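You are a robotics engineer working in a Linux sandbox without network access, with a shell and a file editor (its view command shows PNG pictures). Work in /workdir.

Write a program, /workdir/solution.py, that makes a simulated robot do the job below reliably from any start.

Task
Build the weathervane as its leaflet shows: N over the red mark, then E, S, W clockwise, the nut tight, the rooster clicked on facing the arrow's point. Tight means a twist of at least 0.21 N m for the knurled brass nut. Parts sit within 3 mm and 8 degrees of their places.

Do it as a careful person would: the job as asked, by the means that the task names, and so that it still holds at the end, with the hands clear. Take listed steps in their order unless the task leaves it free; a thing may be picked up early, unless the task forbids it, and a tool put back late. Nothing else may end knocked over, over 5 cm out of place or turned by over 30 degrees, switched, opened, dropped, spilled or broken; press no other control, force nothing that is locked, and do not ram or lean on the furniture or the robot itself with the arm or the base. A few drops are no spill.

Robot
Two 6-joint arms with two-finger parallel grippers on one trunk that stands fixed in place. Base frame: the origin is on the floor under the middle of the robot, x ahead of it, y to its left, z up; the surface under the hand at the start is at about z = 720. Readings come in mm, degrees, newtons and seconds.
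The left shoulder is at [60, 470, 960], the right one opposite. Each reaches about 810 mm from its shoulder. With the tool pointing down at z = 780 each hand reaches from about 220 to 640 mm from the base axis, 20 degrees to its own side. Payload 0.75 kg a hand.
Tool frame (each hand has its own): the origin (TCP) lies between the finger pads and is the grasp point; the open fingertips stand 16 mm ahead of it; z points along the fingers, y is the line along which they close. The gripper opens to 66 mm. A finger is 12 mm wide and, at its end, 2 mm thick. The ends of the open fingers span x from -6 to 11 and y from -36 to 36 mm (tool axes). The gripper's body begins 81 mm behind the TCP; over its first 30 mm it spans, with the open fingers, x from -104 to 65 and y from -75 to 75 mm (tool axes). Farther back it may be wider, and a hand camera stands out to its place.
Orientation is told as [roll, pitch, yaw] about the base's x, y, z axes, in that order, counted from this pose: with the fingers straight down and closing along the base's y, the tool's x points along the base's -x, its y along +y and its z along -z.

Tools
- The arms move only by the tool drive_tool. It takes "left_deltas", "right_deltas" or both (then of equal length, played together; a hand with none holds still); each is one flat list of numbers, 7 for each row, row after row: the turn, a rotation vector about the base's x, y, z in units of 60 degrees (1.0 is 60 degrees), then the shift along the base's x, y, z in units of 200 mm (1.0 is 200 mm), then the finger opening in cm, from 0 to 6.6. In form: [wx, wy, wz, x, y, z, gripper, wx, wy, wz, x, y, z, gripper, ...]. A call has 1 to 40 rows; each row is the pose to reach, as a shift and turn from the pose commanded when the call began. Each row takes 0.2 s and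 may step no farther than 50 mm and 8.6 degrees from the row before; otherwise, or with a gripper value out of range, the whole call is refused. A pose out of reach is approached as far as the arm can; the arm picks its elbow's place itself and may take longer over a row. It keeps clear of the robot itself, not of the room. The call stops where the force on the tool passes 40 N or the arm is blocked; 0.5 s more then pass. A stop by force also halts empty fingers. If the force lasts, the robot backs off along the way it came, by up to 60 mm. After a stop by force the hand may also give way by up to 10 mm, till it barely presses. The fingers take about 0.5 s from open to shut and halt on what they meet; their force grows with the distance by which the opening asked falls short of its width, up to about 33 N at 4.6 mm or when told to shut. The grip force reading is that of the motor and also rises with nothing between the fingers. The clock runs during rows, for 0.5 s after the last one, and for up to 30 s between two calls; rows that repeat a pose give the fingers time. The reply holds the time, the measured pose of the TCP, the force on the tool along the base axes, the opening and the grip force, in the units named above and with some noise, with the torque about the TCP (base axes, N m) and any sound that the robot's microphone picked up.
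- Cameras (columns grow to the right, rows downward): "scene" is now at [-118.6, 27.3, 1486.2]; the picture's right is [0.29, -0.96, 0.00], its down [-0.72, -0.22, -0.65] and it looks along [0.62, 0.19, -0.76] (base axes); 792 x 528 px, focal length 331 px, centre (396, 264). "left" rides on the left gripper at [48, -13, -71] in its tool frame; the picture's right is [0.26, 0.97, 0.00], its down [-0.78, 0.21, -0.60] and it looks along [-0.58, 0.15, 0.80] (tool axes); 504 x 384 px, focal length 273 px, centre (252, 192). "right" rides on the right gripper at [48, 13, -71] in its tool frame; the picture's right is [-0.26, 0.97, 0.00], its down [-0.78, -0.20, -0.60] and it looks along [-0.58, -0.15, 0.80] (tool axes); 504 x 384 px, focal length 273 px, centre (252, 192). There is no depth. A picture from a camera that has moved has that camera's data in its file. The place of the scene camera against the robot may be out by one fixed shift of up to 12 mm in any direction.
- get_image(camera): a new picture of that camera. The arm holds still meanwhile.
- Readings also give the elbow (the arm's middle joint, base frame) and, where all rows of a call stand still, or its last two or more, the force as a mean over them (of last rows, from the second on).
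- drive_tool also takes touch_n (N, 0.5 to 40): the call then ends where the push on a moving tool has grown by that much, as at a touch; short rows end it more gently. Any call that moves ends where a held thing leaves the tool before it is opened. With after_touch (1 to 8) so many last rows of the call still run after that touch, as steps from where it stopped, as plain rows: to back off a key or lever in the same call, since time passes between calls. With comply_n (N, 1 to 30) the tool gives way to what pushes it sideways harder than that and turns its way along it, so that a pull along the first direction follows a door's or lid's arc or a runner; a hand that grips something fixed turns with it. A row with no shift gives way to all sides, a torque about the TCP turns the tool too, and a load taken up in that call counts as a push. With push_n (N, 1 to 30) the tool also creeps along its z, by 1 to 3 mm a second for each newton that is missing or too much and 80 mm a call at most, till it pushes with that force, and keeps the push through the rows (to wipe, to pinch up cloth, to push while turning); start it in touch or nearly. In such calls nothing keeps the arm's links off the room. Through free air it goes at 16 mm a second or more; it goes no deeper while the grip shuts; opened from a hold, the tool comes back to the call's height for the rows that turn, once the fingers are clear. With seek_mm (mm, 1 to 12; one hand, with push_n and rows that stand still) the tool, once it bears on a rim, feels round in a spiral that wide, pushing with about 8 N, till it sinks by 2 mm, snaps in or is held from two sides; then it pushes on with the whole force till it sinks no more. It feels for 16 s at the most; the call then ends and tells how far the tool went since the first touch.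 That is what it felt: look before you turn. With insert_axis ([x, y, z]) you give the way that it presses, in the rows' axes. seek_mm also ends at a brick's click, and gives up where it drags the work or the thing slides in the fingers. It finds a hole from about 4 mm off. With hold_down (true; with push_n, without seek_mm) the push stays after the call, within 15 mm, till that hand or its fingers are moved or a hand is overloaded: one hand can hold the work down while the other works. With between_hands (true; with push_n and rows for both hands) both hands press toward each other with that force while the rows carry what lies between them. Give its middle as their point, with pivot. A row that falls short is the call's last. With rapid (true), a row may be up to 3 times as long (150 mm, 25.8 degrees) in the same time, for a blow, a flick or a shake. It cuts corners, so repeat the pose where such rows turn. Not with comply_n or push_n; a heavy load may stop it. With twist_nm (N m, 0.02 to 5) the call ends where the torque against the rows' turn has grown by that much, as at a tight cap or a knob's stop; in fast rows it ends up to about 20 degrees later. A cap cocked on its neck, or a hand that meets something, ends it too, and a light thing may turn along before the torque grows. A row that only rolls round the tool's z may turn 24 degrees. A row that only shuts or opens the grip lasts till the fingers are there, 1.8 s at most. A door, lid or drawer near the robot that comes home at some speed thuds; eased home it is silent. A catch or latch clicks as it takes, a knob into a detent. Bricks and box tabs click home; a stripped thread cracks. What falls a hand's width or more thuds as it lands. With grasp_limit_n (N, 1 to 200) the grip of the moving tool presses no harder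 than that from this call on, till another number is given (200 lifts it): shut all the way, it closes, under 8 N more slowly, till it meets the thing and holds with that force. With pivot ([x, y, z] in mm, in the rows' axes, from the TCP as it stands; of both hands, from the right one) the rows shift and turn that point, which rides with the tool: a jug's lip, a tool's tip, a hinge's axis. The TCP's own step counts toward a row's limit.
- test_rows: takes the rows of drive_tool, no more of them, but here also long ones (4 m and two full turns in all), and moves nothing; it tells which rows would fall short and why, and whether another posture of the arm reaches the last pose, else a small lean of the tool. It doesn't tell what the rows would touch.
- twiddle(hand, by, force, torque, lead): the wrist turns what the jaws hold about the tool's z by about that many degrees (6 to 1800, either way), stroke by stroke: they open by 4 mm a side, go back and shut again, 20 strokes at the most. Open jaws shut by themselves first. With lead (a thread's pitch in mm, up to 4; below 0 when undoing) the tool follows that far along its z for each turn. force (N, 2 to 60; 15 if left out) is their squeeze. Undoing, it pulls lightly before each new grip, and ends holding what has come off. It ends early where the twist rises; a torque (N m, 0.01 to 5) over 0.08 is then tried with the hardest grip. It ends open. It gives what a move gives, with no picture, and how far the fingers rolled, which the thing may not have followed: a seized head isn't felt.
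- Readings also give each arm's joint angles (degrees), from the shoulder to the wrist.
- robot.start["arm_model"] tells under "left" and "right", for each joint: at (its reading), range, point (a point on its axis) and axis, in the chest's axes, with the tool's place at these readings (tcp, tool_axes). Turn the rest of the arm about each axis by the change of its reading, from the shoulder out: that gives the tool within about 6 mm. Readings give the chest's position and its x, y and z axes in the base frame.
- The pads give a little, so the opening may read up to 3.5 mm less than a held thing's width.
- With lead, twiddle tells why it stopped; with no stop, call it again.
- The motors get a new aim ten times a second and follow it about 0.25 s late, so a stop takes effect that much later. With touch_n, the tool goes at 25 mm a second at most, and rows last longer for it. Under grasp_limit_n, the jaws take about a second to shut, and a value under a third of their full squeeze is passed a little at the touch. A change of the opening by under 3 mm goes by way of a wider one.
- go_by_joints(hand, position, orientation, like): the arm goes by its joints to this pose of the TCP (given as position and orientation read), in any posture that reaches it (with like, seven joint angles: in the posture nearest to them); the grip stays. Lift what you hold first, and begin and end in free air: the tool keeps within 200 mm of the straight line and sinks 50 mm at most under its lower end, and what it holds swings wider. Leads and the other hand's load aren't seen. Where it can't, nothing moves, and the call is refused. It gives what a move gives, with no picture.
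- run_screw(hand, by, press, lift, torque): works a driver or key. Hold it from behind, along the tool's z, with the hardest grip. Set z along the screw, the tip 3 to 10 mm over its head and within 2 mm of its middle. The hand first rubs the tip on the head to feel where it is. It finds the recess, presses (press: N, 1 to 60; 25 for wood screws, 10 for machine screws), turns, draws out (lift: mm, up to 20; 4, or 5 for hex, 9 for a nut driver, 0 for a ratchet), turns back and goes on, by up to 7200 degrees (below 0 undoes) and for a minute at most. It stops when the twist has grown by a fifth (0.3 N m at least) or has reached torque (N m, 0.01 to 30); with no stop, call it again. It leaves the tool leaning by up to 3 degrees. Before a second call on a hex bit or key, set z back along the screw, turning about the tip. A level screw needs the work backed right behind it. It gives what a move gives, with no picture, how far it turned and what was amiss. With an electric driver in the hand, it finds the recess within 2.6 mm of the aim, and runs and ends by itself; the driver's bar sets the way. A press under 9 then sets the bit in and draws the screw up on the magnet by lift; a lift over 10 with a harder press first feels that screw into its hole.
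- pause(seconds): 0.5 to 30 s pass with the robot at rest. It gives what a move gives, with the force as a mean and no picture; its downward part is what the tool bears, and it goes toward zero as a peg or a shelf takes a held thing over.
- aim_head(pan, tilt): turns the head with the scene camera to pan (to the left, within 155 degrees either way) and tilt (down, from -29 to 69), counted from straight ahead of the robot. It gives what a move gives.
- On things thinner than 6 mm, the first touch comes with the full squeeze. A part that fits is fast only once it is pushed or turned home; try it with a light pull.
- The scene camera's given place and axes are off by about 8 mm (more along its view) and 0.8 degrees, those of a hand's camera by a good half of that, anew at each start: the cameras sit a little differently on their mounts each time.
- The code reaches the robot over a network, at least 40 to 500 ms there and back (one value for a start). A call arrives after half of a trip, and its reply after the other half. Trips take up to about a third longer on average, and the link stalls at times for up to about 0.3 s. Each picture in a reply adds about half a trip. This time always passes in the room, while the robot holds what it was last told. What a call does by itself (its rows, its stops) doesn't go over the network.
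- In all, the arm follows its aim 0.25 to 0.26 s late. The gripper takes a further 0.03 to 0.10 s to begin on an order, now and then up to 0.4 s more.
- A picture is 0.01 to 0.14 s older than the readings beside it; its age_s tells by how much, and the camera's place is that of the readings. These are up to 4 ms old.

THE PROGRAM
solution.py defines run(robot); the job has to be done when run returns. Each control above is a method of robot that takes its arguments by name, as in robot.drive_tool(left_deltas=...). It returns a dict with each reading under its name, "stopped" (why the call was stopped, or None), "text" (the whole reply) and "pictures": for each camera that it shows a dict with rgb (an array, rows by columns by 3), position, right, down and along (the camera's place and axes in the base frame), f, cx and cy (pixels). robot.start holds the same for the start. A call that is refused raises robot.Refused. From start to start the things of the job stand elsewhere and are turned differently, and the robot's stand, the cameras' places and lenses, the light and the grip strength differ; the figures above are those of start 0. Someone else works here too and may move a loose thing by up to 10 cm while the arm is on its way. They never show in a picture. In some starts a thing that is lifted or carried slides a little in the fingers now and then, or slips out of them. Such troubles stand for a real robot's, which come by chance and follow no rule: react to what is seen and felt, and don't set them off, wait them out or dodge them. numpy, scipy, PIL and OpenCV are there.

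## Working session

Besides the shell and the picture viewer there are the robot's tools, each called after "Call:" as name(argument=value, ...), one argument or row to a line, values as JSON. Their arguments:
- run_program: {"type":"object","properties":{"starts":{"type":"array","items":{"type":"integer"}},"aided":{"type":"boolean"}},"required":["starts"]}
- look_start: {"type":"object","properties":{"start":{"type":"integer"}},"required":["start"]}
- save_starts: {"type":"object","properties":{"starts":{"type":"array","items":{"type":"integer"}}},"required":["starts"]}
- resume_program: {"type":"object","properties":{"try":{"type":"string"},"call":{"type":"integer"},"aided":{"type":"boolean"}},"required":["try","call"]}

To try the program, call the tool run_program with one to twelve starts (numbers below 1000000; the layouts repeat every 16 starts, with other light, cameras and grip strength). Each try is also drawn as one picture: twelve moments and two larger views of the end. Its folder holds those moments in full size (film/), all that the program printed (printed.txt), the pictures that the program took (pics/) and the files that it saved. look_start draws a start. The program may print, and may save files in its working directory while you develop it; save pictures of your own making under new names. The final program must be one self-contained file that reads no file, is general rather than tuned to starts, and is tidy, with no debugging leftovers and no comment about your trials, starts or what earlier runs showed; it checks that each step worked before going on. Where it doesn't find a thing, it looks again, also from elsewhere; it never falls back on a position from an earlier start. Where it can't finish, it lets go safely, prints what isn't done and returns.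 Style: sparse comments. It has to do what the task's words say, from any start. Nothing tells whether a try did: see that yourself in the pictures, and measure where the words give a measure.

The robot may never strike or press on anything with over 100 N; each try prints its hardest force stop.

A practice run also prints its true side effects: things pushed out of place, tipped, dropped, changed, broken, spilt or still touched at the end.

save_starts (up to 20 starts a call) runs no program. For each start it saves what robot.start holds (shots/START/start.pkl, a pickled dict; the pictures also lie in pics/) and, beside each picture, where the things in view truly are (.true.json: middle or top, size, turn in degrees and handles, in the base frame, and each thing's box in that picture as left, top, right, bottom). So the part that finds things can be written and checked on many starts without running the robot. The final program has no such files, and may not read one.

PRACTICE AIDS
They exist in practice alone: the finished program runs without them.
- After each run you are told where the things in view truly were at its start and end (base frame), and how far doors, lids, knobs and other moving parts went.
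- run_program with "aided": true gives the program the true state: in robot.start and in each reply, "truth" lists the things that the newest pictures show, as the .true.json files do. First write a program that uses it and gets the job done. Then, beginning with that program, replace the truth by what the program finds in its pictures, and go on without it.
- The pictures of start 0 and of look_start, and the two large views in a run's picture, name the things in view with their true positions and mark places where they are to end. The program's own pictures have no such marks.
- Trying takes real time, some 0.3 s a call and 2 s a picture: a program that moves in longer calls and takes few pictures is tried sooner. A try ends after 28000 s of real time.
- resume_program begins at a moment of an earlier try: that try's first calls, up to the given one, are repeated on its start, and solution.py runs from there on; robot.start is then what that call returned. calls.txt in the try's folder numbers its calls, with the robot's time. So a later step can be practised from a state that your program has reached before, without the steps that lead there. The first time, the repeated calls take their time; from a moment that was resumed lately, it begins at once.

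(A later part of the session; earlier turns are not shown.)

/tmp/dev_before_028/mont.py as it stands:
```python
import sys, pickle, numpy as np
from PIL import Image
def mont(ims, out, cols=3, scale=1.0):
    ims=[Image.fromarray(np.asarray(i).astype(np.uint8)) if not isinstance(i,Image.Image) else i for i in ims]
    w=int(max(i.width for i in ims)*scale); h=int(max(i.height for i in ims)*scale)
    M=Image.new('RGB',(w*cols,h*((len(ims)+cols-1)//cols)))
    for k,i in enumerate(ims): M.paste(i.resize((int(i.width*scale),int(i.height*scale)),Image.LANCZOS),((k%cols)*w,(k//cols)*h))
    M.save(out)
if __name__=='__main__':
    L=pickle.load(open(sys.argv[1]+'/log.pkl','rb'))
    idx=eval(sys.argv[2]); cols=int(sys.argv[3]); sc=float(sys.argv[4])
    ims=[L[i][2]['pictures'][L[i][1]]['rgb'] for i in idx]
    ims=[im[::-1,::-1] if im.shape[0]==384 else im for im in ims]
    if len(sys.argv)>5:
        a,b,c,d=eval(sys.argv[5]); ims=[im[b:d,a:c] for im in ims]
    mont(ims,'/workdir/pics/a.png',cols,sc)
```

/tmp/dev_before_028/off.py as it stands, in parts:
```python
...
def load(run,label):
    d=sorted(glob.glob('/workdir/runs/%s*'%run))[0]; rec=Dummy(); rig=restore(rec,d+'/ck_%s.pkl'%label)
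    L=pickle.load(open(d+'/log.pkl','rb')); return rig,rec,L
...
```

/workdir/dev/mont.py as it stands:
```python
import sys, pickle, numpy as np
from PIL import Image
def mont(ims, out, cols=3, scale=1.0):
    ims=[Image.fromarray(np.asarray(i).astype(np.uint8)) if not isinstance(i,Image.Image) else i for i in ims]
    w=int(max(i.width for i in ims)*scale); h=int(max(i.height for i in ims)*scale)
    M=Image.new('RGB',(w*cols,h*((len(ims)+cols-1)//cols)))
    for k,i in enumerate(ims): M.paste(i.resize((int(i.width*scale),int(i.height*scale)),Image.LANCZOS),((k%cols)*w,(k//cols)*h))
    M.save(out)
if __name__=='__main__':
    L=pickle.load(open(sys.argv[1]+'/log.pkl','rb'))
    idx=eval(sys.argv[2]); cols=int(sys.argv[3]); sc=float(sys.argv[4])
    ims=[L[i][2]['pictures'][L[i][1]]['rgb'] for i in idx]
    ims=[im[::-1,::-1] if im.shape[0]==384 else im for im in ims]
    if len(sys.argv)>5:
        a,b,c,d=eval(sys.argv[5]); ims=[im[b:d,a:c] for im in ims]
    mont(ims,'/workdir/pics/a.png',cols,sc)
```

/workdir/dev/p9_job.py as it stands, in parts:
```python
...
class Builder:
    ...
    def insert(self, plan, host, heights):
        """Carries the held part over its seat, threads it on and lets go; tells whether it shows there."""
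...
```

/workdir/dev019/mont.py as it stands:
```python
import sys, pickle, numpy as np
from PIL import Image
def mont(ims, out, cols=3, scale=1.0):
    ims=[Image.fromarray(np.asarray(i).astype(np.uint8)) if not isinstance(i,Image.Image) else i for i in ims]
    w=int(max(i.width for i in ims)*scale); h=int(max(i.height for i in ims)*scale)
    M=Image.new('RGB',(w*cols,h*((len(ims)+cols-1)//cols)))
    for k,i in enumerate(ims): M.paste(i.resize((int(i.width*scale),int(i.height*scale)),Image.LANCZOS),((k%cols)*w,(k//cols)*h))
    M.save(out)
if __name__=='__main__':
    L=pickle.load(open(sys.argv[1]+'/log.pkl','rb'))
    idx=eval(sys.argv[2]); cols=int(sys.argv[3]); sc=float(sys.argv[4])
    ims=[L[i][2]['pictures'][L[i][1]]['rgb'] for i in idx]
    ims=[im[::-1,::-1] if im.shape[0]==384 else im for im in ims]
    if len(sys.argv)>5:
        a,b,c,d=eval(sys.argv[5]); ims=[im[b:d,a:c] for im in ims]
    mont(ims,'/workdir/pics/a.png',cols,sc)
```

```bash
cd /workdir; cat > dev/y8.py <<'E'
import pickle,sys,numpy as np,cv2
sys.path.insert(0,'/workdir/dev')
from mont import mont
L=pickle.load(open('/workdir/runs/%s/log.pkl'%sys.argv[1],'rb')); side=sys.argv[2]; ims=[]
for i in eval(sys.argv[3]):
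    n,k,r=L[i]
    if n=='get_image': ims.append(cv2.imdecode(r['pictures'][k['camera']]['rgb'],1)[::-1,::-1]); t=[x for x in r.get('truth',[]) if sys.argv[4] in x['name']]; print(i,'pic',[(x['centre'],x['yaw'],x['tilt']) for x in t])
    else: print(i,n,len(k.get(side+'_deltas',[]))//7,r[side+'_position'],r[side+'_force'],r[side+'_opening'],np.round(r[side+'_joint angles']).astype(int).tolist(),(r['stopped'] or '')[:30])
mont(ims,'/workdir/pics/a.png',3,1)
E
python3 dev/y8.py 028_start112 left "[*range(222,230),*range(255,267),*range(293,310)]" "large" | cut -c1-170
```

```text
222 pic [([592.0, 92.0, 736.0], 32.0, 90)]
223 drive_tool 21 [551.4, 63.2, 785.2] [-15.0, 18.9, 6.0] 42.2 [50, 59, 0, 57, -50, 51, 87] 
224 pic [([592.0, 92.0, 736.0], 32.0, 90)]
225 drive_tool 5 [569.2, 67.5, 761.8] [-16.2, 17.2, 7.9] 42.2 [49, 63, 0, 54, -52, 48, 87] 
226 drive_tool 4 [577.8, 69.7, 751.1] [-18.0, 18.4, 8.2] 42.2 [48, 66, 0, 52, -52, 47, 86] 
227 drive_tool 2 [578.2, 68.3, 751.2] [-18.3, 19.1, 7.6] 27.9 [48, 66, 0, 51, -51, 47, 85] 
228 drive_tool 2 [579.0, 68.4, 751.7] [-6.6, 7.5, 5.5] 41.4 [48, 66, 0, 51, -52, 47, 86] 
229 drive_tool 5 [549.8, 61.3, 782.9] [16.2, -19.2, -9.5] 41.4 [50, 58, 0, 60, -52, 48, 88] 
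255 drive_tool 0 [325.1, 375.1, 1148.8] [2.6, 0.3, -0.8] 65.6 [20, -26, 0, 100, 0, 85, 20] 
256 drive_tool 30 [555.8, 74.7, 788.7] [-14.8, 15.2, 5.0] 43.6 [45, 54, 0, 63, -34, 42, -120] 
257 pic [([593.0, 91.0, 736.0], 12.0, 90)]
258 drive_tool 5 [573.7, 75.4, 763.1] [-17.5, 16.3, 4.3] 43.6 [43, 59, 0, 56, -26, 41, -135] 
259 drive_tool 4 [579.1, 75.0, 749.8] [-20.3, 18.4, 5.2] 43.6 [42, 62, 0, 53, -26, 41, -135] 
260 drive_tool 5 [581.3, 74.7, 751.8] [-17.5, 14.2, 3.8] 43.6 [42, 62, 0, 53, -26, 41, -136] 
261 drive_tool 5 [581.8, 75.4, 751.0] [-5.1, 4.1, 4.8] 43.6 [42, 62, 0, 53, -25, 41, -136] 
262 drive_tool 5 [580.9, 77.0, 749.6] [-8.1, 8.0, 3.4] 43.6 [42, 62, 0, 53, -26, 42, -136] 
263 drive_tool 5 [580.3, 75.0, 749.1] [5.5, -3.4, 0.5] 43.6 [42, 62, 0, 52, -26, 42, -136] 
264 drive_tool 2 [578.9, 73.7, 749.4] [-0.4, -1.0, 2.6] 27.6 [42, 62, 0, 52, -26, 42, -136] 
265 drive_tool 2 [579.2, 73.7, 749.6] [-12.4, 11.8, 3.8] 43.5 [42, 62, 0, 52, -26, 42, -136] 
266 drive_tool 5 [557.4, 76.8, 786.5] [19.5, -17.8, -8.2] 43.5 [44, 54, 0, 62, -26, 42, -135] 
293 drive_tool 21 [572.0, 83.4, 795.7] [-19.4, 17.4, 4.5] 43.5 [40, 56, 0, 53, -14, 50, 27] 
294 pic [([591.0, 89.0, 736.0], -9.0, 90)]
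295 drive_tool 6 [581.2, 78.5, 764.5] [-26.3, 21.6, 4.9] 43.5 [40, 66, 0, 39, -14, 57, 25] 
296 drive_tool 5 [586.5, 76.5, 758.3] [16.8, -13.9, -0.6] 43.5 [40, 69, 0, 35, -14, 58, 25] stopped in row 5 (left hand): 
297 go_by_joints 0 [586.3, 77.0, 757.4] [20.7, -17.4, -4.5] 43.5 [40, 69, 0, 35, -14, 58, 25] 
298 drive_tool 5 [588.5, 74.5, 765.9] [12.4, -10.6, 0.4] 43.5 [40, 68, 0, 34, -13, 59, 24] stopped in row 5 (left hand): 
299 go_by_joints 0 [588.7, 74.2, 767.0] [18.7, -16.2, -2.7] 43.5 [40, 68, 0, 34, -13, 59, 24] 
300 drive_tool 3 [586.9, 76.1, 758.2] [-0.6, 0.3, 7.1] 43.5 [40, 69, 0, 35, -14, 58, 25] 
301 drive_tool 5 [587.1, 78.0, 756.1] [-24.8, 20.0, 8.4] 43.5 [40, 69, 0, 35, -14, 58, 25] 
302 drive_tool 5 [585.3, 77.3, 752.4] [-27.6, 23.6, 8.2] 43.5 [40, 69, 0, 36, -13, 57, 25] 
303 drive_tool 5 [585.5, 77.2, 752.9] [-7.3, 6.9, 1.5] 43.5 [40, 69, 0, 36, -13, 57, 25] stopped in row 2 (left hand): 
304 go_by_joints 0 [585.4, 77.4, 751.1] [20.8, -17.5, -4.3] 43.5 [40, 69, 0, 36, -13, 57, 25] 
305 drive_tool 6 [585.3, 78.7, 749.3] [1.5, -1.8, -2.4] 43.5 [40, 69, 0, 36, -14, 57, 25] 
306 drive_tool 5 [586.1, 77.9, 750.0] [28.5, -24.1, -7.7] 43.5 [40, 69, 0, 36, -14, 57, 25] 
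307 drive_tool 2 [586.9, 77.2, 755.4] [-2.3, 1.2, -4.1] 27.8 [40, 68, 0, 36, -14, 57, 25] 
308 drive_tool 2 [586.1, 76.8, 753.2] [8.4, -9.1, -5.9] 43.7 [40, 69, 0, 36, -13, 57, 24] 
309 drive_tool 5 [572.8, 79.2, 797.9] [25.1, -20.7, -6.5] 43.7 [41, 60, 0, 45, -14, 57, 25] 
```

View /workdir/pics/a.png

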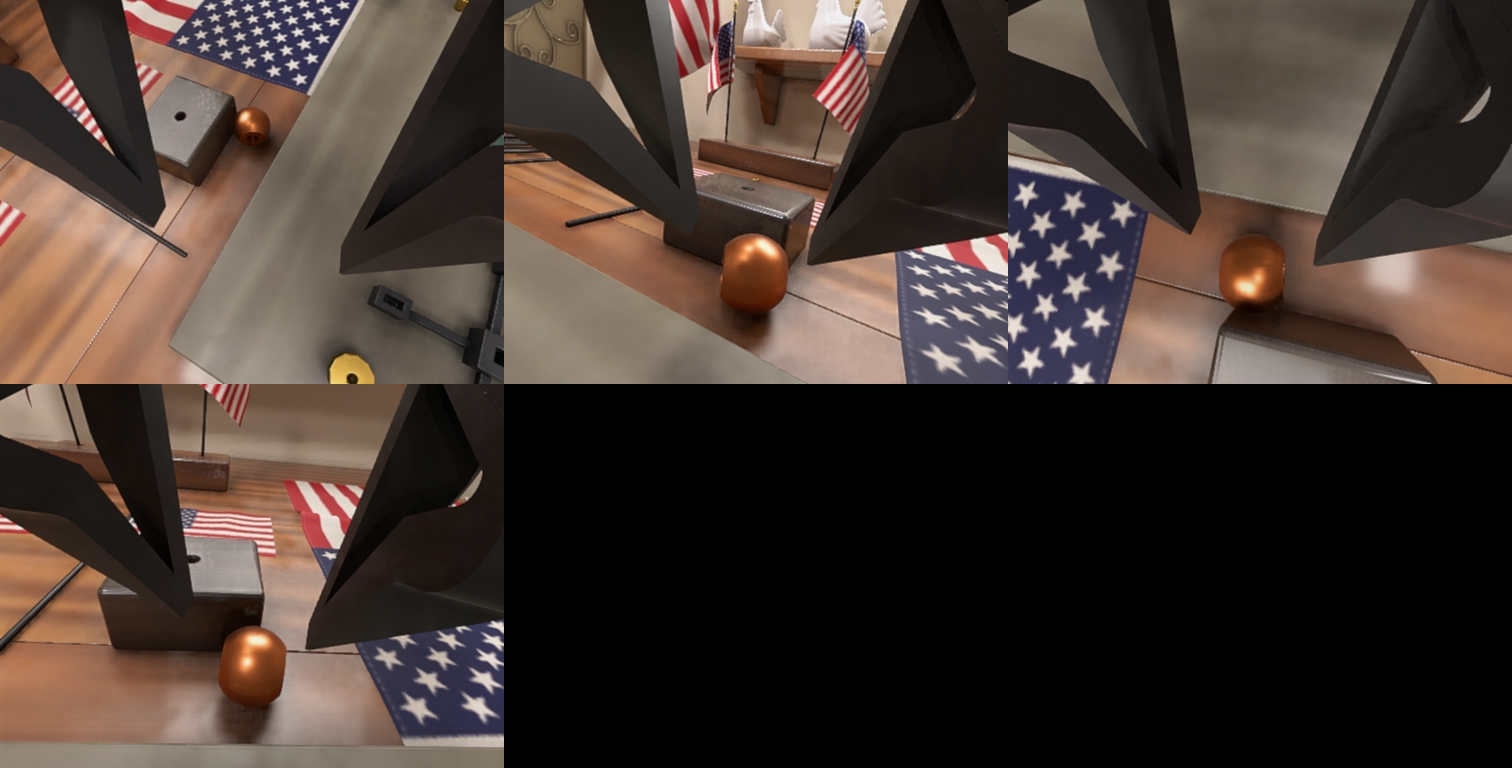

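```bash
cd /workdir; ls; ls dev | head -100; wc -l dev/p*.py dev026/solution_final.py; cat dev/mkfinal.sh; cat dev/mk.sh
```

```text
dev
dev019
dev020
dev024
dev026
pics
runs
shots
solution.py
start0
a1.py
a2.py
a3.py
a4.py
a5.py
a6.py
a7.py
a8.py
a9.py
arm.pkl
b1.py
b2.py
ba.py
ba1.pkl
ba2.pkl
calls.py
ck.py
d1.py
d2.py
d3.py
d4.py
dims.py
dl.py
e1.py
e2.py
e3.py
e4.py
e5.py
e6.py
e7.py
e8.py
ed.py
f1.py
f2.py
fake.py
harness.py
layouts.pkl
m.py
mk.sh
mkfinal.sh
mont.py
mounts.pkl
off.py
old_p7.txt
old_p8.txt
p0_head.py
p1_geom.py
p2_models.py
p3_vision.py
p4_belief.py
p5_arm.py
p6_rig.py
p7_plan.py
p8_find.py
p9_job.py
plot.py
pz_run.txt
r1.py
rp.py
show.py
sv.py
t1.py
t2.py
t3.py
t4.py
t5.py
t6.py
t7.py
t8.py
tt.py
u1.py
u2.py
u3.py
u4.py
u5.py
v1.py
v2.py
v3.py
v4.py
v5.py
v6.py
w1.py
w2.py
w3.py
w4.py
w5.py
x1.py
x2.py
x3.py
x4.py
x5.py
x6.py
x7.py
x8.py
x9.py
xlib.py
y1.py
y2.py
y3.py
   106 dev/p0_head.py
   139 dev/p1_geom.py
    96 dev/p2_models.py
   172 dev/p3_vision.py
   176 dev/p4_belief.py
   218 dev/p5_arm.py
   232 dev/p6_rig.py
   511 dev/p7_plan.py
   537 dev/p8_find.py
   506 dev/p9_job.py
    18 dev/plot.py
  2630 dev026/solution_final.py
  5341 total
#!/bin/bash
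cd /workdir/dev; cat p[0-9]_*.py pz_run.txt > ../solution.py; python3 -m py_compile ../solution.py && rm -rf ../__pycache__
#!/bin/bash
# usage: mk.sh "TRUTH=1;RESUME='';LAST=99" [extra files]
cd /workdir/dev; C="$1"; shift; (cat p[0-9]_*.py harness.py m.py "$@"; echo "CAP=2900;DROP={};RESUME='';LAST=99"; echo "$C") > ../solution.py; python3 -m py_compile ../solution.py && rm -rf ../__pycache__
```

```bash
cd /workdir; cp dev026/solution_final.py solution.py; cat dev/p7_plan.py
```

```text
# ---------------------------------------------------------------- choosing grips and places

PAD = np.array([2.5, 0.0, 9.0])
FLIP, ACROSS, QUARTERS, ROUND = (0, 180), (90, 270), (0, 90, 180, 270), tuple(range(0, 360, 15))
HOLDS = {
    # where the pads go (x, z), the part's width there, its turns against the hand, a cost
    "base": [(0, 47, 7.8, QUARTERS, 0), (0, 65, 7.8, QUARTERS, 1.5)],
    "cupola": [(0, 34, 56, QUARTERS, 0)],
    "roof": [(0, 30, 22, QUARTERS, 0)],
    "large ball": [(0, 16, 36, ROUND, 0), (0, 18.5, 36, ROUND, 4)],
    "cross": [(0, 15, 24, QUARTERS, 0)],
    "small ball": [(0, 12, 27, ROUND, 0), (0, 14.5, 27, ROUND, 4)],
    "nut": [(0, 11, 27.5, ROUND, 0), (0, 15, 27.5, ROUND, 4)],
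    "N": [(0, 37, 5, FLIP, 0), (0, 41, 27, ACROSS, 3)],
    "E": [(0, 37, 5, FLIP, 0), (0, 47, 24.4, ACROSS, 3)],
    "S": [(0, 37, 5, FLIP, 0), (0, 43, 26, ACROSS, 4)],
    "W": [(0, 37, 5, FLIP, 0), (0, 49, 37.4, ACROSS, 3)],
    "arrow": [(0, 13, 18, (0, 15, -15, 30, -30, 180, 165, 195, 150, 210), 0), (0, 32.5, 5.5, ROUND, 4)]
             + [(x, 19, 5, FLIP, 2 + abs(x) / 25) for x in (-50, -25, 25, 50, 72)],
    "rooster": [(0, 48, 6.5, FLIP, 0), (0, 58, 6.5, FLIP, 1.5)],
}
INSETS = {
    # from what tilt of the hand on, how far the pads go toward it, and how far down
    "cupola": (0, 12, 0), "cross": (25, 9, 1.5), "roof": (95, 6, -3),
}
FLAT_HOLDS = {
    # for parts that lie flat: where the fingertips go (x, z), the width, the line of closing, the height over the ground
    "N": [(0, 30, 26.8, 0, 2.35), (13.5, 31.7, 36.7, 90, 2.35), (-13.5, 31.7, 36.7, 90, 2.35)],
    "E": [(0, 15.5, 27.8, 0, 2.35), (0, 47, 23.6, 0, 2.35), (0, 25.2, 50.4, 90, 2.35)],
    "S": [(0, 15.5, 27.8, 0, 2.35), (0, 25, 25.4, 0, 2.35), (0, 25.2, 50.4, 90, 2.35)],
    "W": [(0, 15.5, 27.8, 0, 2.35), (0, 48.5, 37.2, 0, 2.35), (13.5, 31.7, 37, 90, 2.35), (-13.5, 31.7, 37, 90, 2.35)],
    "arrow": [(0, 8, 17.7, 0, 8.85)] + [(x, 18.7, 4.9, 90, 7) for x in (-45, -20, 20, 45)],
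    "rooster": [(0, 9, 15.7, 0, 7.85), (-8.5, 46.5, 32.4, -70, 5)],
}
TUMBLES = {"cupola": (90,), "roof": (129, 180), "large ball": (50, 90), "small ball": (50, 90), "cross": (180,),
           "nut": (50, 90, 180)} | dict.fromkeys(FLAT_HOLDS, (90, -90))
REVERSIBLE = ("cupola", "large ball", "small ball", "nut")
SYMMETRY = {name: HOLDS[name][0][3] for name in ("cupola", "roof", "large ball", "cross", "small ball", "nut", "W")} | {"block": FLIP}
STACK = {"cupola": 20, "roof": 72, "large ball": 106, "cross": 134, "small ball": 150, "nut": 170}
NUT_LOOSE, ARROW_SEAT, ROOSTER_SEAT, PIN, TAB = 176.0, 188.0, 23.0, 11.0, 12.0
SLOTS = {name: rz(turn) @ shift(SLOT_RADIUS, 0, 16 - TAB) @ rz(facing)
         for name, turn, facing in zip(LETTERS, (-90, 180, 90, 0), (180, 180, 0, 0))}
ORDER = [*STACK, *LETTERS, "arrow", "rooster"]
BULK = {"base": [(57, 57, 0, 20), (4, 4, 0, 205)], "cupola": [(28, 28, 20, 72)], "roof": [(36, 36, 72, 85), (18, 18, 85, 106)],
        "large ball": [(17, 17, 106, 134)], "cross": [(77, 7, 134, 150)], "W": [(83, 3, 150, 188)]}
RELAY, TURNING = 6.0, 0.45


def alike(name, pose):
    """The poses in which the part looks the same as in this one."""
    return pose @ np.array([rz(turn) for turn in SYMMETRY.get(name, (0,))])


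def needs(name):
    """The parts that have to be on before this one."""
    return list(STACK) if name in LETTERS else ORDER[:ORDER.index(name)]


def place(name):
    """Where the leaflet shows a part, seen from the base."""
    if name in LETTERS:
        return raised(SLOTS[name], STACK["cross"])
    return shift(0, 0, STACK.get(name, ARROW_SEAT + ROOSTER_SEAT * (name == "rooster")))


@cache
def assembly(names):
    """The base with these parts in their places, as one shape."""
    solids = [apply(place(name), solid) for name in names for solid in SHAPES[name].solids]
    return Shape(UNMARKED.solids + solids, step=2.0) if names else UNMARKED


def attitudes(name, tilts, step, tip=rx):
    """Poses in which the part rests on the plane z = 0, tipped over by each of the tilts and turned in steps."""
    shape, turns, poses = SHAPES[name], SYMMETRY.get(name), []
    for tilt in tilts:
        middle, corners = apply(tip(tilt), shape.middle), apply(tip(tilt), shape.corners)
        rest = shift(*-middle[:2] * bool(tilt), -corners[:, 2].min()) @ tip(tilt)
        poses += [rz(yaw) @ rest for yaw in np.arange(0, turns[1] if turns and tilt % 180 == 0 else 360, step)]
    return poses


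def upturned(name, pose):
    return pose @ shift(0, 0, SHAPES[name].high[2]) @ rx(180)


def seat(name, scene):
    """Where a part has to go, given how the part that carries it stands."""
    if name in LETTERS:
        return scene["cross"] @ rz(90 * round(wrap(heading(scene["base"]) - heading(scene["cross"])) / 90)) @ SLOTS[name]
    return raised(scene["arrow"], ROOSTER_SEAT) if name == "rooster" else scene["base"] @ place(name)


def gates(name):
    """The heights over its place at which a part meets something that it has to slip onto or into."""
    if name in LETTERS or name == "rooster":
        return [PIN if name == "rooster" else TAB]
    height = place(name)[2, 3]
    return [top - height for top in (ROD_TOP, LEDGE) if top > height]


def without(scene, name):
    return {other: pose for other, pose in scene.items() if other != name}


def foreseen(scene, site, name):
    """The scene with the base on the site and everything mounted that comes before this part."""
    return {**scene, "base": site, **{done: site @ place(done) for done in ORDER[:ORDER.index(name)]}}


def over_nut(base, height, turn=0.0):
    """The tool's pose that holds the nut from above with its bottom at this height."""
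    return base @ raised(rz(turn), height + 11 + PAD[2]) @ ry(180)


class Plan:
    """One way to take a part and bring it to a goal; grip is the tool's pose in the part's frame."""

    def __init__(self, arm, grip, width, goal, spare=13):
        self.arm, self.grip, self.width, self.goal = arm, grip, width, goal
        self.opening = min(OPEN, width + spare)


@cache
def grips_for(name):
    """All the tool poses in which the part can be held, with their widths and costs."""
    rows = []
    for x, z, width, turns, cost in HOLDS[name]:
        fingers = np.concatenate([FINGER_SKIN[s] + (0, s * (width / 2 + 0.8), 0) for s in (-1, 1)])
        most = 110 if name == "roof" else 100 if name in ("nut", *LETTERS) else 80
        for turn, tilt in product(turns, range(-most, most + 1, 5)):
            inset, drop = INSETS[name][1:] if name in INSETS and abs(tilt) >= INSETS[name][0] else (0, 0)
            grip = shift(x, 0, z - drop) @ rz(turn) @ shift(-inset * np.sign(tilt), 0, 0) @ pointing(0, tilt) @ shift(*-PAD)
            if SHAPES[name].gap(apply(grip, fingers), 1) > 0:
                rows.append((grip, width, cost + (tilt / 40) ** 2 + 0.3 * (tilt < 0)))
    for (x, z, width, line, height), turn, side, slant in product(FLAT_HOLDS.get(name, ()), ACROSS, (-1, 1), range(-48, 49, 8)):
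        grip = shift(x, 0, z) @ ry(line) @ rz(turn) @ pointing(0, 90 * side + slant) @ shift(*-PAD)
        down = np.sign(grip[1, 2])
        beyond = (down * apply(grip, FINGERS[1].corners)[:, 1]).max() - height + 1.3
        rows.append((shift(0, -down * max(beyond, 0), 0) @ grip, width, 9 + bool(line) + (slant / 30) ** 2))
    for turn, side in product(ROUND if name in REVERSIBLE else (), ACROSS):
        height = SHAPES[name].high[2]
        rows.append((shift(0, 0, height / 2) @ rz(turn) @ rx(side) @ shift(*-PAD), height, 9))
    return [np.array(column) for column in zip(*rows)]


def pinches(name, pose):
    """Grips for a part that lies anyhow: the fingers close level, about its middle or about one of its pieces."""
    shape, rows = SHAPES[name], []
    points, centre = apply(pose, shape.points), apply(pose, shape.middles.mean(0))
    spots = np.unique([centre, *apply(pose, shape.middles[:4])], axis=0)
    for spot, bearing, tilt in product(spots, ROUND, range(-30, 71, 10)):
        tool = frame(spot) @ pointing(bearing, tilt) @ shift(*-PAD)
        tool = raised(tool, max(0, points[:, 2].min() + 1.3 - apply(tool, FINGERS[1].corners)[:, 2].min()))
        x, y, z = apply(inv(tool), points).T
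        between = y[(z < 16) & (np.abs(x - PAD[0]) < 5 + 0.28 * (16 - z))]
        if len(between) > 5 and np.ptp(between) < OPEN - 7:
            width = np.ptp(between)
            rows.append((inv(pose) @ tool @ shift(0, between.min() + width / 2, 0), width, np.linalg.norm(spot - centre) / 10 + width / 15))
    return [np.array(column) for column in zip(*rows)]


def awkward(arm, tools, rise=30):
    lowest = (tools[..., 2, :3] @ HOUSING.solids[0][1].T).min(-1) + tools[..., 2, 3]
    return np.where(lowest > TABLE, strain(arm.solve([tools, backed(tools, 45), raised(tools, rise)])).max(0), np.inf)


class Planner:
    """Searches arms, grips and goals for the least awkward way that is in reach and clear."""

    def __init__(self, rig, name, scene, rise=30, grips=None):
        self.arms, self.name, self.start, self.rise, self.memo = rig.arms, name, scene[name], rise, {}
        self.rooms = {arm: Room(rig, arm, without(scene, name), others=()) for arm in rig.arms}
        self.grips, self.widths, self.costs = grips or grips_for(name)
        self.tried = rig.parts[name].tried

    def repeats(self, arm):
        """For each grip, a cost for being like those that the arm has already tried on the part where it now is."""
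        tools = self.start @ self.grips
        return sum(6 * np.exp(-((tools - tool)[:, :3] ** 2).sum(1) @ (2.5, 2.5, 2.5, 0.001)) for by, tool in self.tried if by is arm)

    def tight(self, arm, tools, opening, part_pose=None):
        """A cost for how closely the hand passes things along a line of tool poses."""
        path = arm.line(tools, 16)
        if path is None:
            return np.inf
        gap, room, count = 14, self.rooms[arm], 2 * len(FINGER_SKIN[1])
        for q in path:
            points = arm.skin(arm.frames(q), opening)
            gap = min(gap, room.gap(points[count:], gap + 2) - 2)
            gap = min(gap, 4 * room.gap(points[:count], 4)) if gap >= 3 else gap
            if part_pose is not None and gap >= 3:
                points, shape = apply(inv(part_pose), points), SHAPES[self.name]
                gap = min(gap, shape.gap(points[count:], gap), 8 * shape.gap(points[:count], 2))
            if gap < 3:
                return np.inf
        return ((14 - gap) / 6) ** 2 + 0.3 * strain(path).max()

    def end_cost(self, plan, taking):
        """A cost for coming to the part with open fingers and lifting it, or for lowering it and leaving."""
        pose, rise = (self.start, 30) if taking else (plan.goal, self.rise)
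        arm, tool = plan.arm, pose @ plan.grip
        key = arm, plan.width, (tool[:3].round(2) + 0.0).tobytes()
        if key not in self.memo:
            cost = self.tight(arm, [tool, backed(tool, 45)], plan.opening, pose)
            self.memo[key] = cost if cost == np.inf else cost + self.tight(arm, [tool, raised(tool, rise)], plan.width)
        return self.memo[key]

    def ease(self, arm, poses, taking, picks, exact):
        """For each of the picked grips, the cost at the best of the poses; only if exact is the room around them heeded."""
        costs = awkward(arm, poses[:, None] @ self.grips[picks], self.rise)
        least = costs.min(0, initial=np.inf)
        for i in np.flatnonzero(least < np.inf) if exact else ():
            plans = (Plan(arm, self.grips[picks[i]], self.widths[picks[i]], poses[k]) for k in np.argsort(costs[:, i])[:1 if taking else 3])
            least[i] += next((cost for cost in (self.end_cost(plan, taking) for plan in plans) if cost < np.inf), np.inf)
        return least

    def best(self, goals, most=30.0, extra=0.0, spare=13):
        """The cheapest plan to any of the goals (poses of the part), or None."""
        costs = np.array([self.costs + self.repeats(arm) + awkward(arm, self.start @ self.grips)
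                          + [awkward(arm, goal @ self.grips, self.rise) for goal in goals] for arm in self.arms])
        costs += np.reshape(extra, (-1, 1))
        stage = np.zeros(costs.shape, int)
        while costs.min() < most:
            a, g, k = np.unravel_index(costs.argmin(), costs.shape)
            plan = Plan(self.arms[a], self.grips[k], self.widths[k], goals[g], spare)
            if stage[a, g, k] == 2:
                plan.cost = costs[a, g, k]
                return plan
            entries = (a, g, k) if stage[a, g, k] else (a, slice(None), k)
            costs[entries] += self.end_cost(plan, not stage[a, g, k]) - 0.3
            stage[entries] += 1
        return None


def seats(name, scene):
    """The poses in which a part may go on; the arrow can be turned on its pin afterwards."""
    return alike("nut" if name == "arrow" else name, seat(name, scene))


def mounting(rig, name, scene, most=30.0):
    return Planner(rig, name, scene, gates(name)[0] + 20).best(seats(name, scene), most, 3.5 * np.sign(ROUND) if name == "arrow" else 0)


def adapted(rig, plan, rise, turns):
    """The goal after the least of the turns at which the hand can reach it with the grip that it really has, or None."""
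    part = plan.arm.held
    planner = Planner(rig, part.name, rig.scene(), rise)
    goals = (plan.goal @ rz(turn) for turn in sorted(turns, key=lambda turn: abs(wrap(turn))))
    return next((goal for goal in goals if planner.end_cost(Plan(plan.arm, inv(part.local), plan.width, goal), False) < np.inf), None)


def crowding(name, points):
    """A cost for a hand's points, seen from the base, coming near what is mounted before this part."""
    before = ORDER[:ORDER.index(name)] + ["base"]
    x, y, z = np.abs(points[..., 0]), np.abs(points[..., 1]), points[..., 2]
    far, near = np.maximum(x, y), np.minimum(x, y)
    gap = np.min([np.maximum(np.maximum(far - a, near - b), np.maximum(low - z, z - high)).min(-1, initial=99)
                  for part in BULK if part in before for a, b, low, high in BULK[part]], 0)
    return np.where(gap < 4, np.inf, (np.maximum(16 - gap, 0) / 6) ** 2)


def outlook(rig, name, scene, sites):
    """For each site of the base, roughly what it would cost to mount the part from where it lies."""
    planner = Planner(rig, name, {other: pose for other, pose in scene.items() if other not in ["base"] + ORDER[:ORDER.index(name)]})
    places, backs, least = alike(name, place(name)), np.linalg.inv(sites), np.full(len(sites), np.inf)
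    places = places[::len(places) // 6 or 1]
    for arm in rig.arms:
        hand = np.concatenate([BODY_SKIN[arm.sign][::3], *(FINGER_SKIN[s][::8] + (0, 12 * s, 0) for s in (-1, 1))])
        hand = np.r_[hand, hand - (0, 0, 45)]
        costs = planner.costs + awkward(arm, planner.start @ planner.grips)
        picks = np.argsort(costs)[:(costs < (14 if name in LETTERS else RELAY)).sum()]
        for k in picks[::len(picks) // 20 or 1]:
            grip = planner.grips[k]
            cost = costs[k] + planner.end_cost(Plan(arm, grip, planner.widths[k], None), True)
            cost += crowding(name, apply(places[0] @ grip, hand[:len(hand) // 2])) if name in LETTERS else 0
            if cost < np.inf:
                cost = cost + awkward(arm, sites[:, None] @ places @ grip, gates(name)[0] + 20).min(1)
                better, points = cost < least, apply(planner.start @ grip, hand)
                points = points[points[:, 2] < sites[0, 2, 3] + ROD_TOP + 15]
                cost = cost[better] + crowding(name, points @ backs[better, :3, :3].swapaxes(1, 2) + backs[better, None, :3, 3])
                least[better] = np.minimum(least[better], cost)
    return least


def board_spots(board, xs, ys):
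    return apply(board, [(x, y, BOARD_TOP) for x in xs for y in ys])


def holder_points(board):
    return apply(board, np.concatenate([rect(28, 16, 21, x, y) for x, y in HOLDERS]))


def haul(start, goal):
    """The poses through which a part is shoved. The base turns by its rod only on the move, so it may go to and fro."""
    distance, angle = apart(start, goal)
    legs = 1 if distance < 12 or angle < TURNING * distance else 3 if angle < 3 * TURNING * distance else 5
    poses = np.array(blend(start, goal, 6 * legs))
    shares = 1 - np.abs(np.arange(1, len(poses) + 1) / 6 % 2 - 1)
    poses[:, :3, 3] = start[:3, 3] + shares[:, None] * (goal - start)[:3, 3]
    return poses


def can_haul(start, site):
    distance, angle = apart(start, site)
    return angle < 4 or (distance > 24 and angle < 5 * TURNING * distance)


def slab_gap(start, site, points):
    """How near the base's slab comes to the points while it slides to the site."""
    backs = np.linalg.inv(haul(start, site))
    return np.abs(points @ backs[:, :2, :3].swapaxes(1, 2) + backs[:, None, :2, 3]).max(2).min() - 57


def in_the_way(scene, site, name):
    points, base = apply(scene[name], SHAPES[name].points[::6]), scene["base"]
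    return site is not base and slab_gap(base, site, points) < min(15, slab_gap(base, base, points) - 1)


def nut_strain(rig, sites):
    return np.min([strain(arm.solve(over_nut(sites, NUT_LOOSE + 35, turn))) for arm in rig.arms for turn in QUARTERS], 0)


def rate_sites(rig, scene):
    """Poses that the base can be slid to, and roughly what the job would cost there."""
    base, board = scene["base"], scene["board"]
    loose = [name for name in ORDER if name in scene]
    spots = np.array([frame(p, base[:3, :3]) for p in [base[:3, 3], *board_spots(board, range(-180, 181, 20), range(-80, 81, 20))]])
    reach = nut_strain(rig, spots)
    sites, costs = [], []
    for k, turn in product(np.flatnonzero(reach < 1.5), range(-60, 61, 15)):
        site = spots[k] @ rz(turn) if k or turn else base
        edge = (np.abs(apply(inv(board) @ site, rect(114, 114, 0))[:, :2]) - (270, 140)).max()
        if site is base or (edge < 12 and can_haul(base, site) and slab_gap(base, site, holder_points(board)) > 15):
            near = [name for name in loose if apart(scene[name], blend(base, site, 2)[0])[0] < 110 + SHAPES[name].radius + apart(base, site)[0] / 2]
            moved = [name for name in near if in_the_way(scene, site, name)]
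            if len(moved) < 3:
                sites.append((site, moved))
                costs.append(6 * reach[k] + apart(base, site)[0] / 100 + abs(turn) / 90 + 2 * (site is not base))
    for name in set(loose) - {"arrow"} if sites else ():
        direct = np.minimum(outlook(rig, name, scene, np.array([site for site, _ in sites])), 30 if name in LETTERS else RELAY + 2)
        costs += np.where([name in moved for _, moved in sites], RELAY + 2, direct)
    return [site for site, _ in sites], np.array(costs)


def free_poses(name, scene, site, rests=None):
    """Poses on the board in which the part would rest clear of everything (upright, or in these attitudes), with their costs."""
    shape, rests = SHAPES[name], rests or attitudes(name, (0,), 15 if SYMMETRY.get(name) is QUARTERS else 30)
    others = [apply(pose, SHAPES[other].points[::5]) for other, pose in scene.items() if other not in (name, "board")]
    others += [holder_points(scene["board"])] + [apply(pose, SHAPES["base"].points[::12]) for pose in blend(scene["base"], site, 4)]
    tree = cKDTree(np.concatenate(others)[:, :2])
    poses = np.array([frame(p) @ rest for p in board_spots(scene["board"], range(-225, 226, 25), range(-100, 101, 25)) for rest in rests])
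    outline = shape.points[::len(shape.points) // 40]
    points = outline @ poses[:, :2, :3].swapaxes(1, 2) + poses[:, None, :2, 3]
    gaps = np.minimum(tree.query(points)[0], points[..., 0] - TRUNK_PLATE.high[0] + 10).min(1)
    distances = np.linalg.norm(poses[:, :2, 3] - site[:2, 3], axis=1)
    fine = (gaps > 20) & (distances > 100)
    return poses[fine], (np.maximum(50 - gaps, 0) / 20)[fine] ** 2 + (np.maximum(180 - distances, 0) / 35)[fine] ** 2


def holder_poses(board):
    return np.array([board @ shift(x, y, BOARD_TOP) @ rz(turn) for x, y in HOLDERS for turn in FLIP])


def resting_places(name, scene, site, flat=False):
    """Where the part can be put upright (a letter: in a free holder), or else lying as it does now, with the costs."""
    if flat:
        tilts = ([min(TUMBLES[name], key=lambda tilt: np.linalg.norm((rx(tilt) - scene[name])[2, :3]))] if name in FLAT_HOLDS
                 else [tilt for tilt in TUMBLES[name] if tilt not in (50, 180)] or TUMBLES[name])
        return free_poses(name, scene, site, attitudes(name, tilts, 30))
    if name not in LETTERS:
        return free_poses(name, scene, site)
    poses = [pose for pose in holder_poses(scene["board"]) if all(apart(pose, other)[0] > 20 for other in without(scene, name).values())]
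    return np.reshape(poses, (-1, 4, 4)), np.zeros(len(poses))


def putting_down(rig, arm, scene):
    """A plan that puts down what the hand holds, or None."""
    name, grip = arm.held.name, inv(arm.held.local)
    poses, costs = resting_places(name, scene, scene["base"])
    poses, planner = alike(name, poses[:, None]).reshape(-1, 4, 4), Planner(rig, name, scene)
    costs = np.repeat(costs, len(SYMMETRY.get(name, (0,)))) + awkward(arm, poses @ grip)
    plans = [Plan(arm, grip, arm.plan.width, poses[k]) for k in np.argsort(costs)[:200:1 + len(costs) // 500] if costs[k] < np.inf]
    return next((plan for plan in plans if planner.end_cost(plan, False) < np.inf), None)


def hindrance(rig, name, scene, site, poses):
    """For each pose of the part, a cost for standing where the hands pass with the parts that come before it."""
    lanes, outline = [np.zeros((1, 3))], SHAPES[name].points[::len(SHAPES[name].points) // 60]
    for other in needs(name):
        plan = other in scene and not rig.parts[other].built and mounting(rig, other, foreseen(without(scene, name), site, other), 16)
        for pose, back in product((scene[other], plan.goal), (0, 45)) if plan else ():
            lanes.append(plan.arm.skin(plan.arm.frames(plan.arm.solve(backed(pose @ plan.grip, back))), plan.opening))
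    gaps = cKDTree(np.concatenate(lanes)).query(outline @ poses[:, :3, :3].swapaxes(1, 2) + poses[:, None, :3, 3], distance_upper_bound=30)[0]
    return (np.maximum(30 - gaps.min(1), 0) / 7) ** 2


def staging(rig, name, scene, site, flat=False):
    """A plan that stands the part (or lays it flat) on a spot from which it can be mounted on the site, or None."""
    lying, ahead = lean(scene[name]) > 25, foreseen(scene, site, name)
    if flat and not lying:
        return None
    planner, mounter = Planner(rig, name, scene), Planner(rig, name, ahead, gates(name)[0] + 20)
    poses, costs = resting_places(name, scene, site, flat)
    picks = np.arange(len(planner.grips))
    picks = picks[(picks % (7 if SYMMETRY.get(name) is ROUND else 3 if name == "arrow" else 2) == 0) | (lying & (planner.costs >= 9))]
    leaving = [planner.ease(arm, alike(name, scene[name]), True, picks, lying and name in FLAT_HOLDS) for arm in rig.arms]
    if not len(poses) or np.min(leaving) == np.inf:
        return None
    first, second = [], []
    for arm, away in zip(rig.arms, leaving):
        there = np.array([planner.costs[picks] + awkward(arm, pose @ planner.grips[picks]) for pose in poses])
        goals = seats(name, ahead) if lying else alike(name, seat(name, ahead))
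        arriving = mounter.ease(arm, goals, False, picks, flat)
        if flat:
            stands, prices = resting_places(name, scene, site)
            arriving = np.minimum(arriving, RELAY + planner.ease(arm, stands[np.argsort(prices)[:150]], False, picks, True))
        first.append((there + away).min(1))
        second.append((there + arriving).min(1))
    costs += np.min(first, 0) + 1.5 * np.min(second, 0) + hindrance(rig, name, scene, site, poses)
    for _ in range(14):
        if costs.min() < np.inf:
            pose = poses[costs.argmin()]
            plan = planner.best(alike(name, pose), 16 + 20 * lying)
            if plan and (mounting(rig, name, {**ahead, name: pose}, 30 if lying or name in LETTERS else RELAY)
                         or flat and staging(rig, name, {**scene, name: pose}, site)):
                return plan
            similar = (poses[:, :3, :3] * pose[:3, :3]).sum((1, 2)) > 2.6
            costs += 4 * similar * (np.linalg.norm(poses[:, :2, 3] - pose[:2, 3], axis=1) < 40)
            costs[(poses == pose).all((1, 2))] = np.inf
    return None


def freeing(rig, name, scene):
    """A plan that takes a part out of a corner by any grip and puts it, the same way up, where a hand has room; or None."""
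    start, shape = scene[name], SHAPES[name]
    middle, grips = apply(start, shape.middle), pinches(name, start)
    rest = shift(*-middle[:2], -apply(start, shape.corners)[:, 2].min()) @ start
    poses, costs = free_poses(name, scene, scene["base"], [rz(yaw) @ rest for yaw in range(0, 360, 45)])
    spots = (poses @ frame(shape.middle))[:, :3, 3]
    costs += 9 * (np.linalg.norm(spots - middle, axis=1) < 50)
    for arm in sorted(rig.arms, key=lambda arm: apart(arm.origin, start)[0]) if grips and len(poses) else ():
        prices = costs + 3 * awkward(arm, np.array([frame(spot + 20 * UP) for spot in spots]) @ pointing(0))
        picks = np.argsort(prices)[:80]
        plan = Planner(rig, name, scene, grips=grips).best(poses[picks], 40, prices[picks], 8)
        if plan:
            return plan
    return None


def shoving(rig, name, scene, goal):
    """A plan that slides or turns a part to the goal without lifting it, or None."""
    plan = Planner(rig, name, scene, 10).best(goal[None])
    poses = [scene[name], *haul(scene[name], goal)]
    return plan if plan and plan.arm.line([pose @ plan.grip for pose in poses], 16) is not None else None


def obstacle(rig, name, scene):
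    """The name of a loose part that keeps the hands from mounting this one, or None."""
    others = [other for other in ORDER if other in scene and other != name and not rig.parts[other].built]
    others.sort(key=lambda other: min(apart(scene[other], scene[end])[0] for end in (name, "base")))
    for other in others[:5]:
        rest = without(scene, other)
        helps = mounting(rig, name, rest) or any(staging(rig, name, rest, scene["base"], flat) for flat in (False, True))
        if helps and staging(rig, other, scene, scene["base"]):
            return other
    return None


def easiest_letter(rig, names, scene):
    plans = [(mounting(rig, name, scene), name) for name in names]
    return min(plans, key=lambda option: option[0].cost if option[0] else np.inf)


def rehearse(rig, scene, site):
    """What building on the site would cost, and which parts would first have to be set elsewhere."""
    scene, relays = dict(scene), []
    cleared = {name: pose for name, pose in scene.items() if name not in ORDER or not in_the_way(scene, site, name)}
    if site is not scene["base"] and not shoving(rig, "base", cleared, site):
        return 2000, []
    cost, ahead, letters = 0.0, foreseen(scene, site, "N"), [name for name in LETTERS if name in scene]
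    while letters:
        plan, name = easiest_letter(rig, letters, ahead)
        if plan is None and (len(letters) > 1 or not staging(rig, name, ahead, site)):
            return 1000 + 100 * len(letters), []
        cost += plan.cost + 3 * max(0, plan.cost - RELAY) if plan else 35
        ahead[name] = site @ place(name)
        letters.remove(name)
    for name in sorted(set(ORDER) & set(scene) - set(LETTERS), key=lambda name: (name != "cross", ORDER.index(name))):
        blocking = in_the_way(scene, site, name)
        plan = None if blocking else mounting(rig, name, foreseen(scene, site, name), 16)
        relay = staging(rig, name, scene, site) if plan is None or plan.cost > RELAY + 3 or lean(scene[name]) > 25 else None
        if relay:
            scene[name] = relay.goal
            relays.append(name)
        cost += RELAY + 2 if relay else plan.cost if plan else 2000 if blocking else 100
    return cost, relays


def choose_site(rig, scene):
    """Where on the board to build, so that the arms can do every step, and which parts to move first."""
    (sites, costs), tried = rate_sites(rig, scene), []
    while len(tried) < min(len(sites), 14) and (len(tried) < 2 or min(tried)[0] > 45 + 3 * len(tried)):
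        k = costs.argmin()
        cost, relays = rehearse(rig, scene, sites[k])
        tried.append((cost + 2 * (sites[k] is not scene["base"]) + 8 * nut_strain(rig, sites[k]), k, relays))
        costs += [8 * math.exp(-(d / 35) ** 2 - (a / 25) ** 2) for d, a in (apart(sites[k], site) for site in sites)]
    cost, k, relays = min(tried, default=(np.inf, None, []))
    return (sites[k], relays) if cost < 2000 else (scene["base"], [])
```

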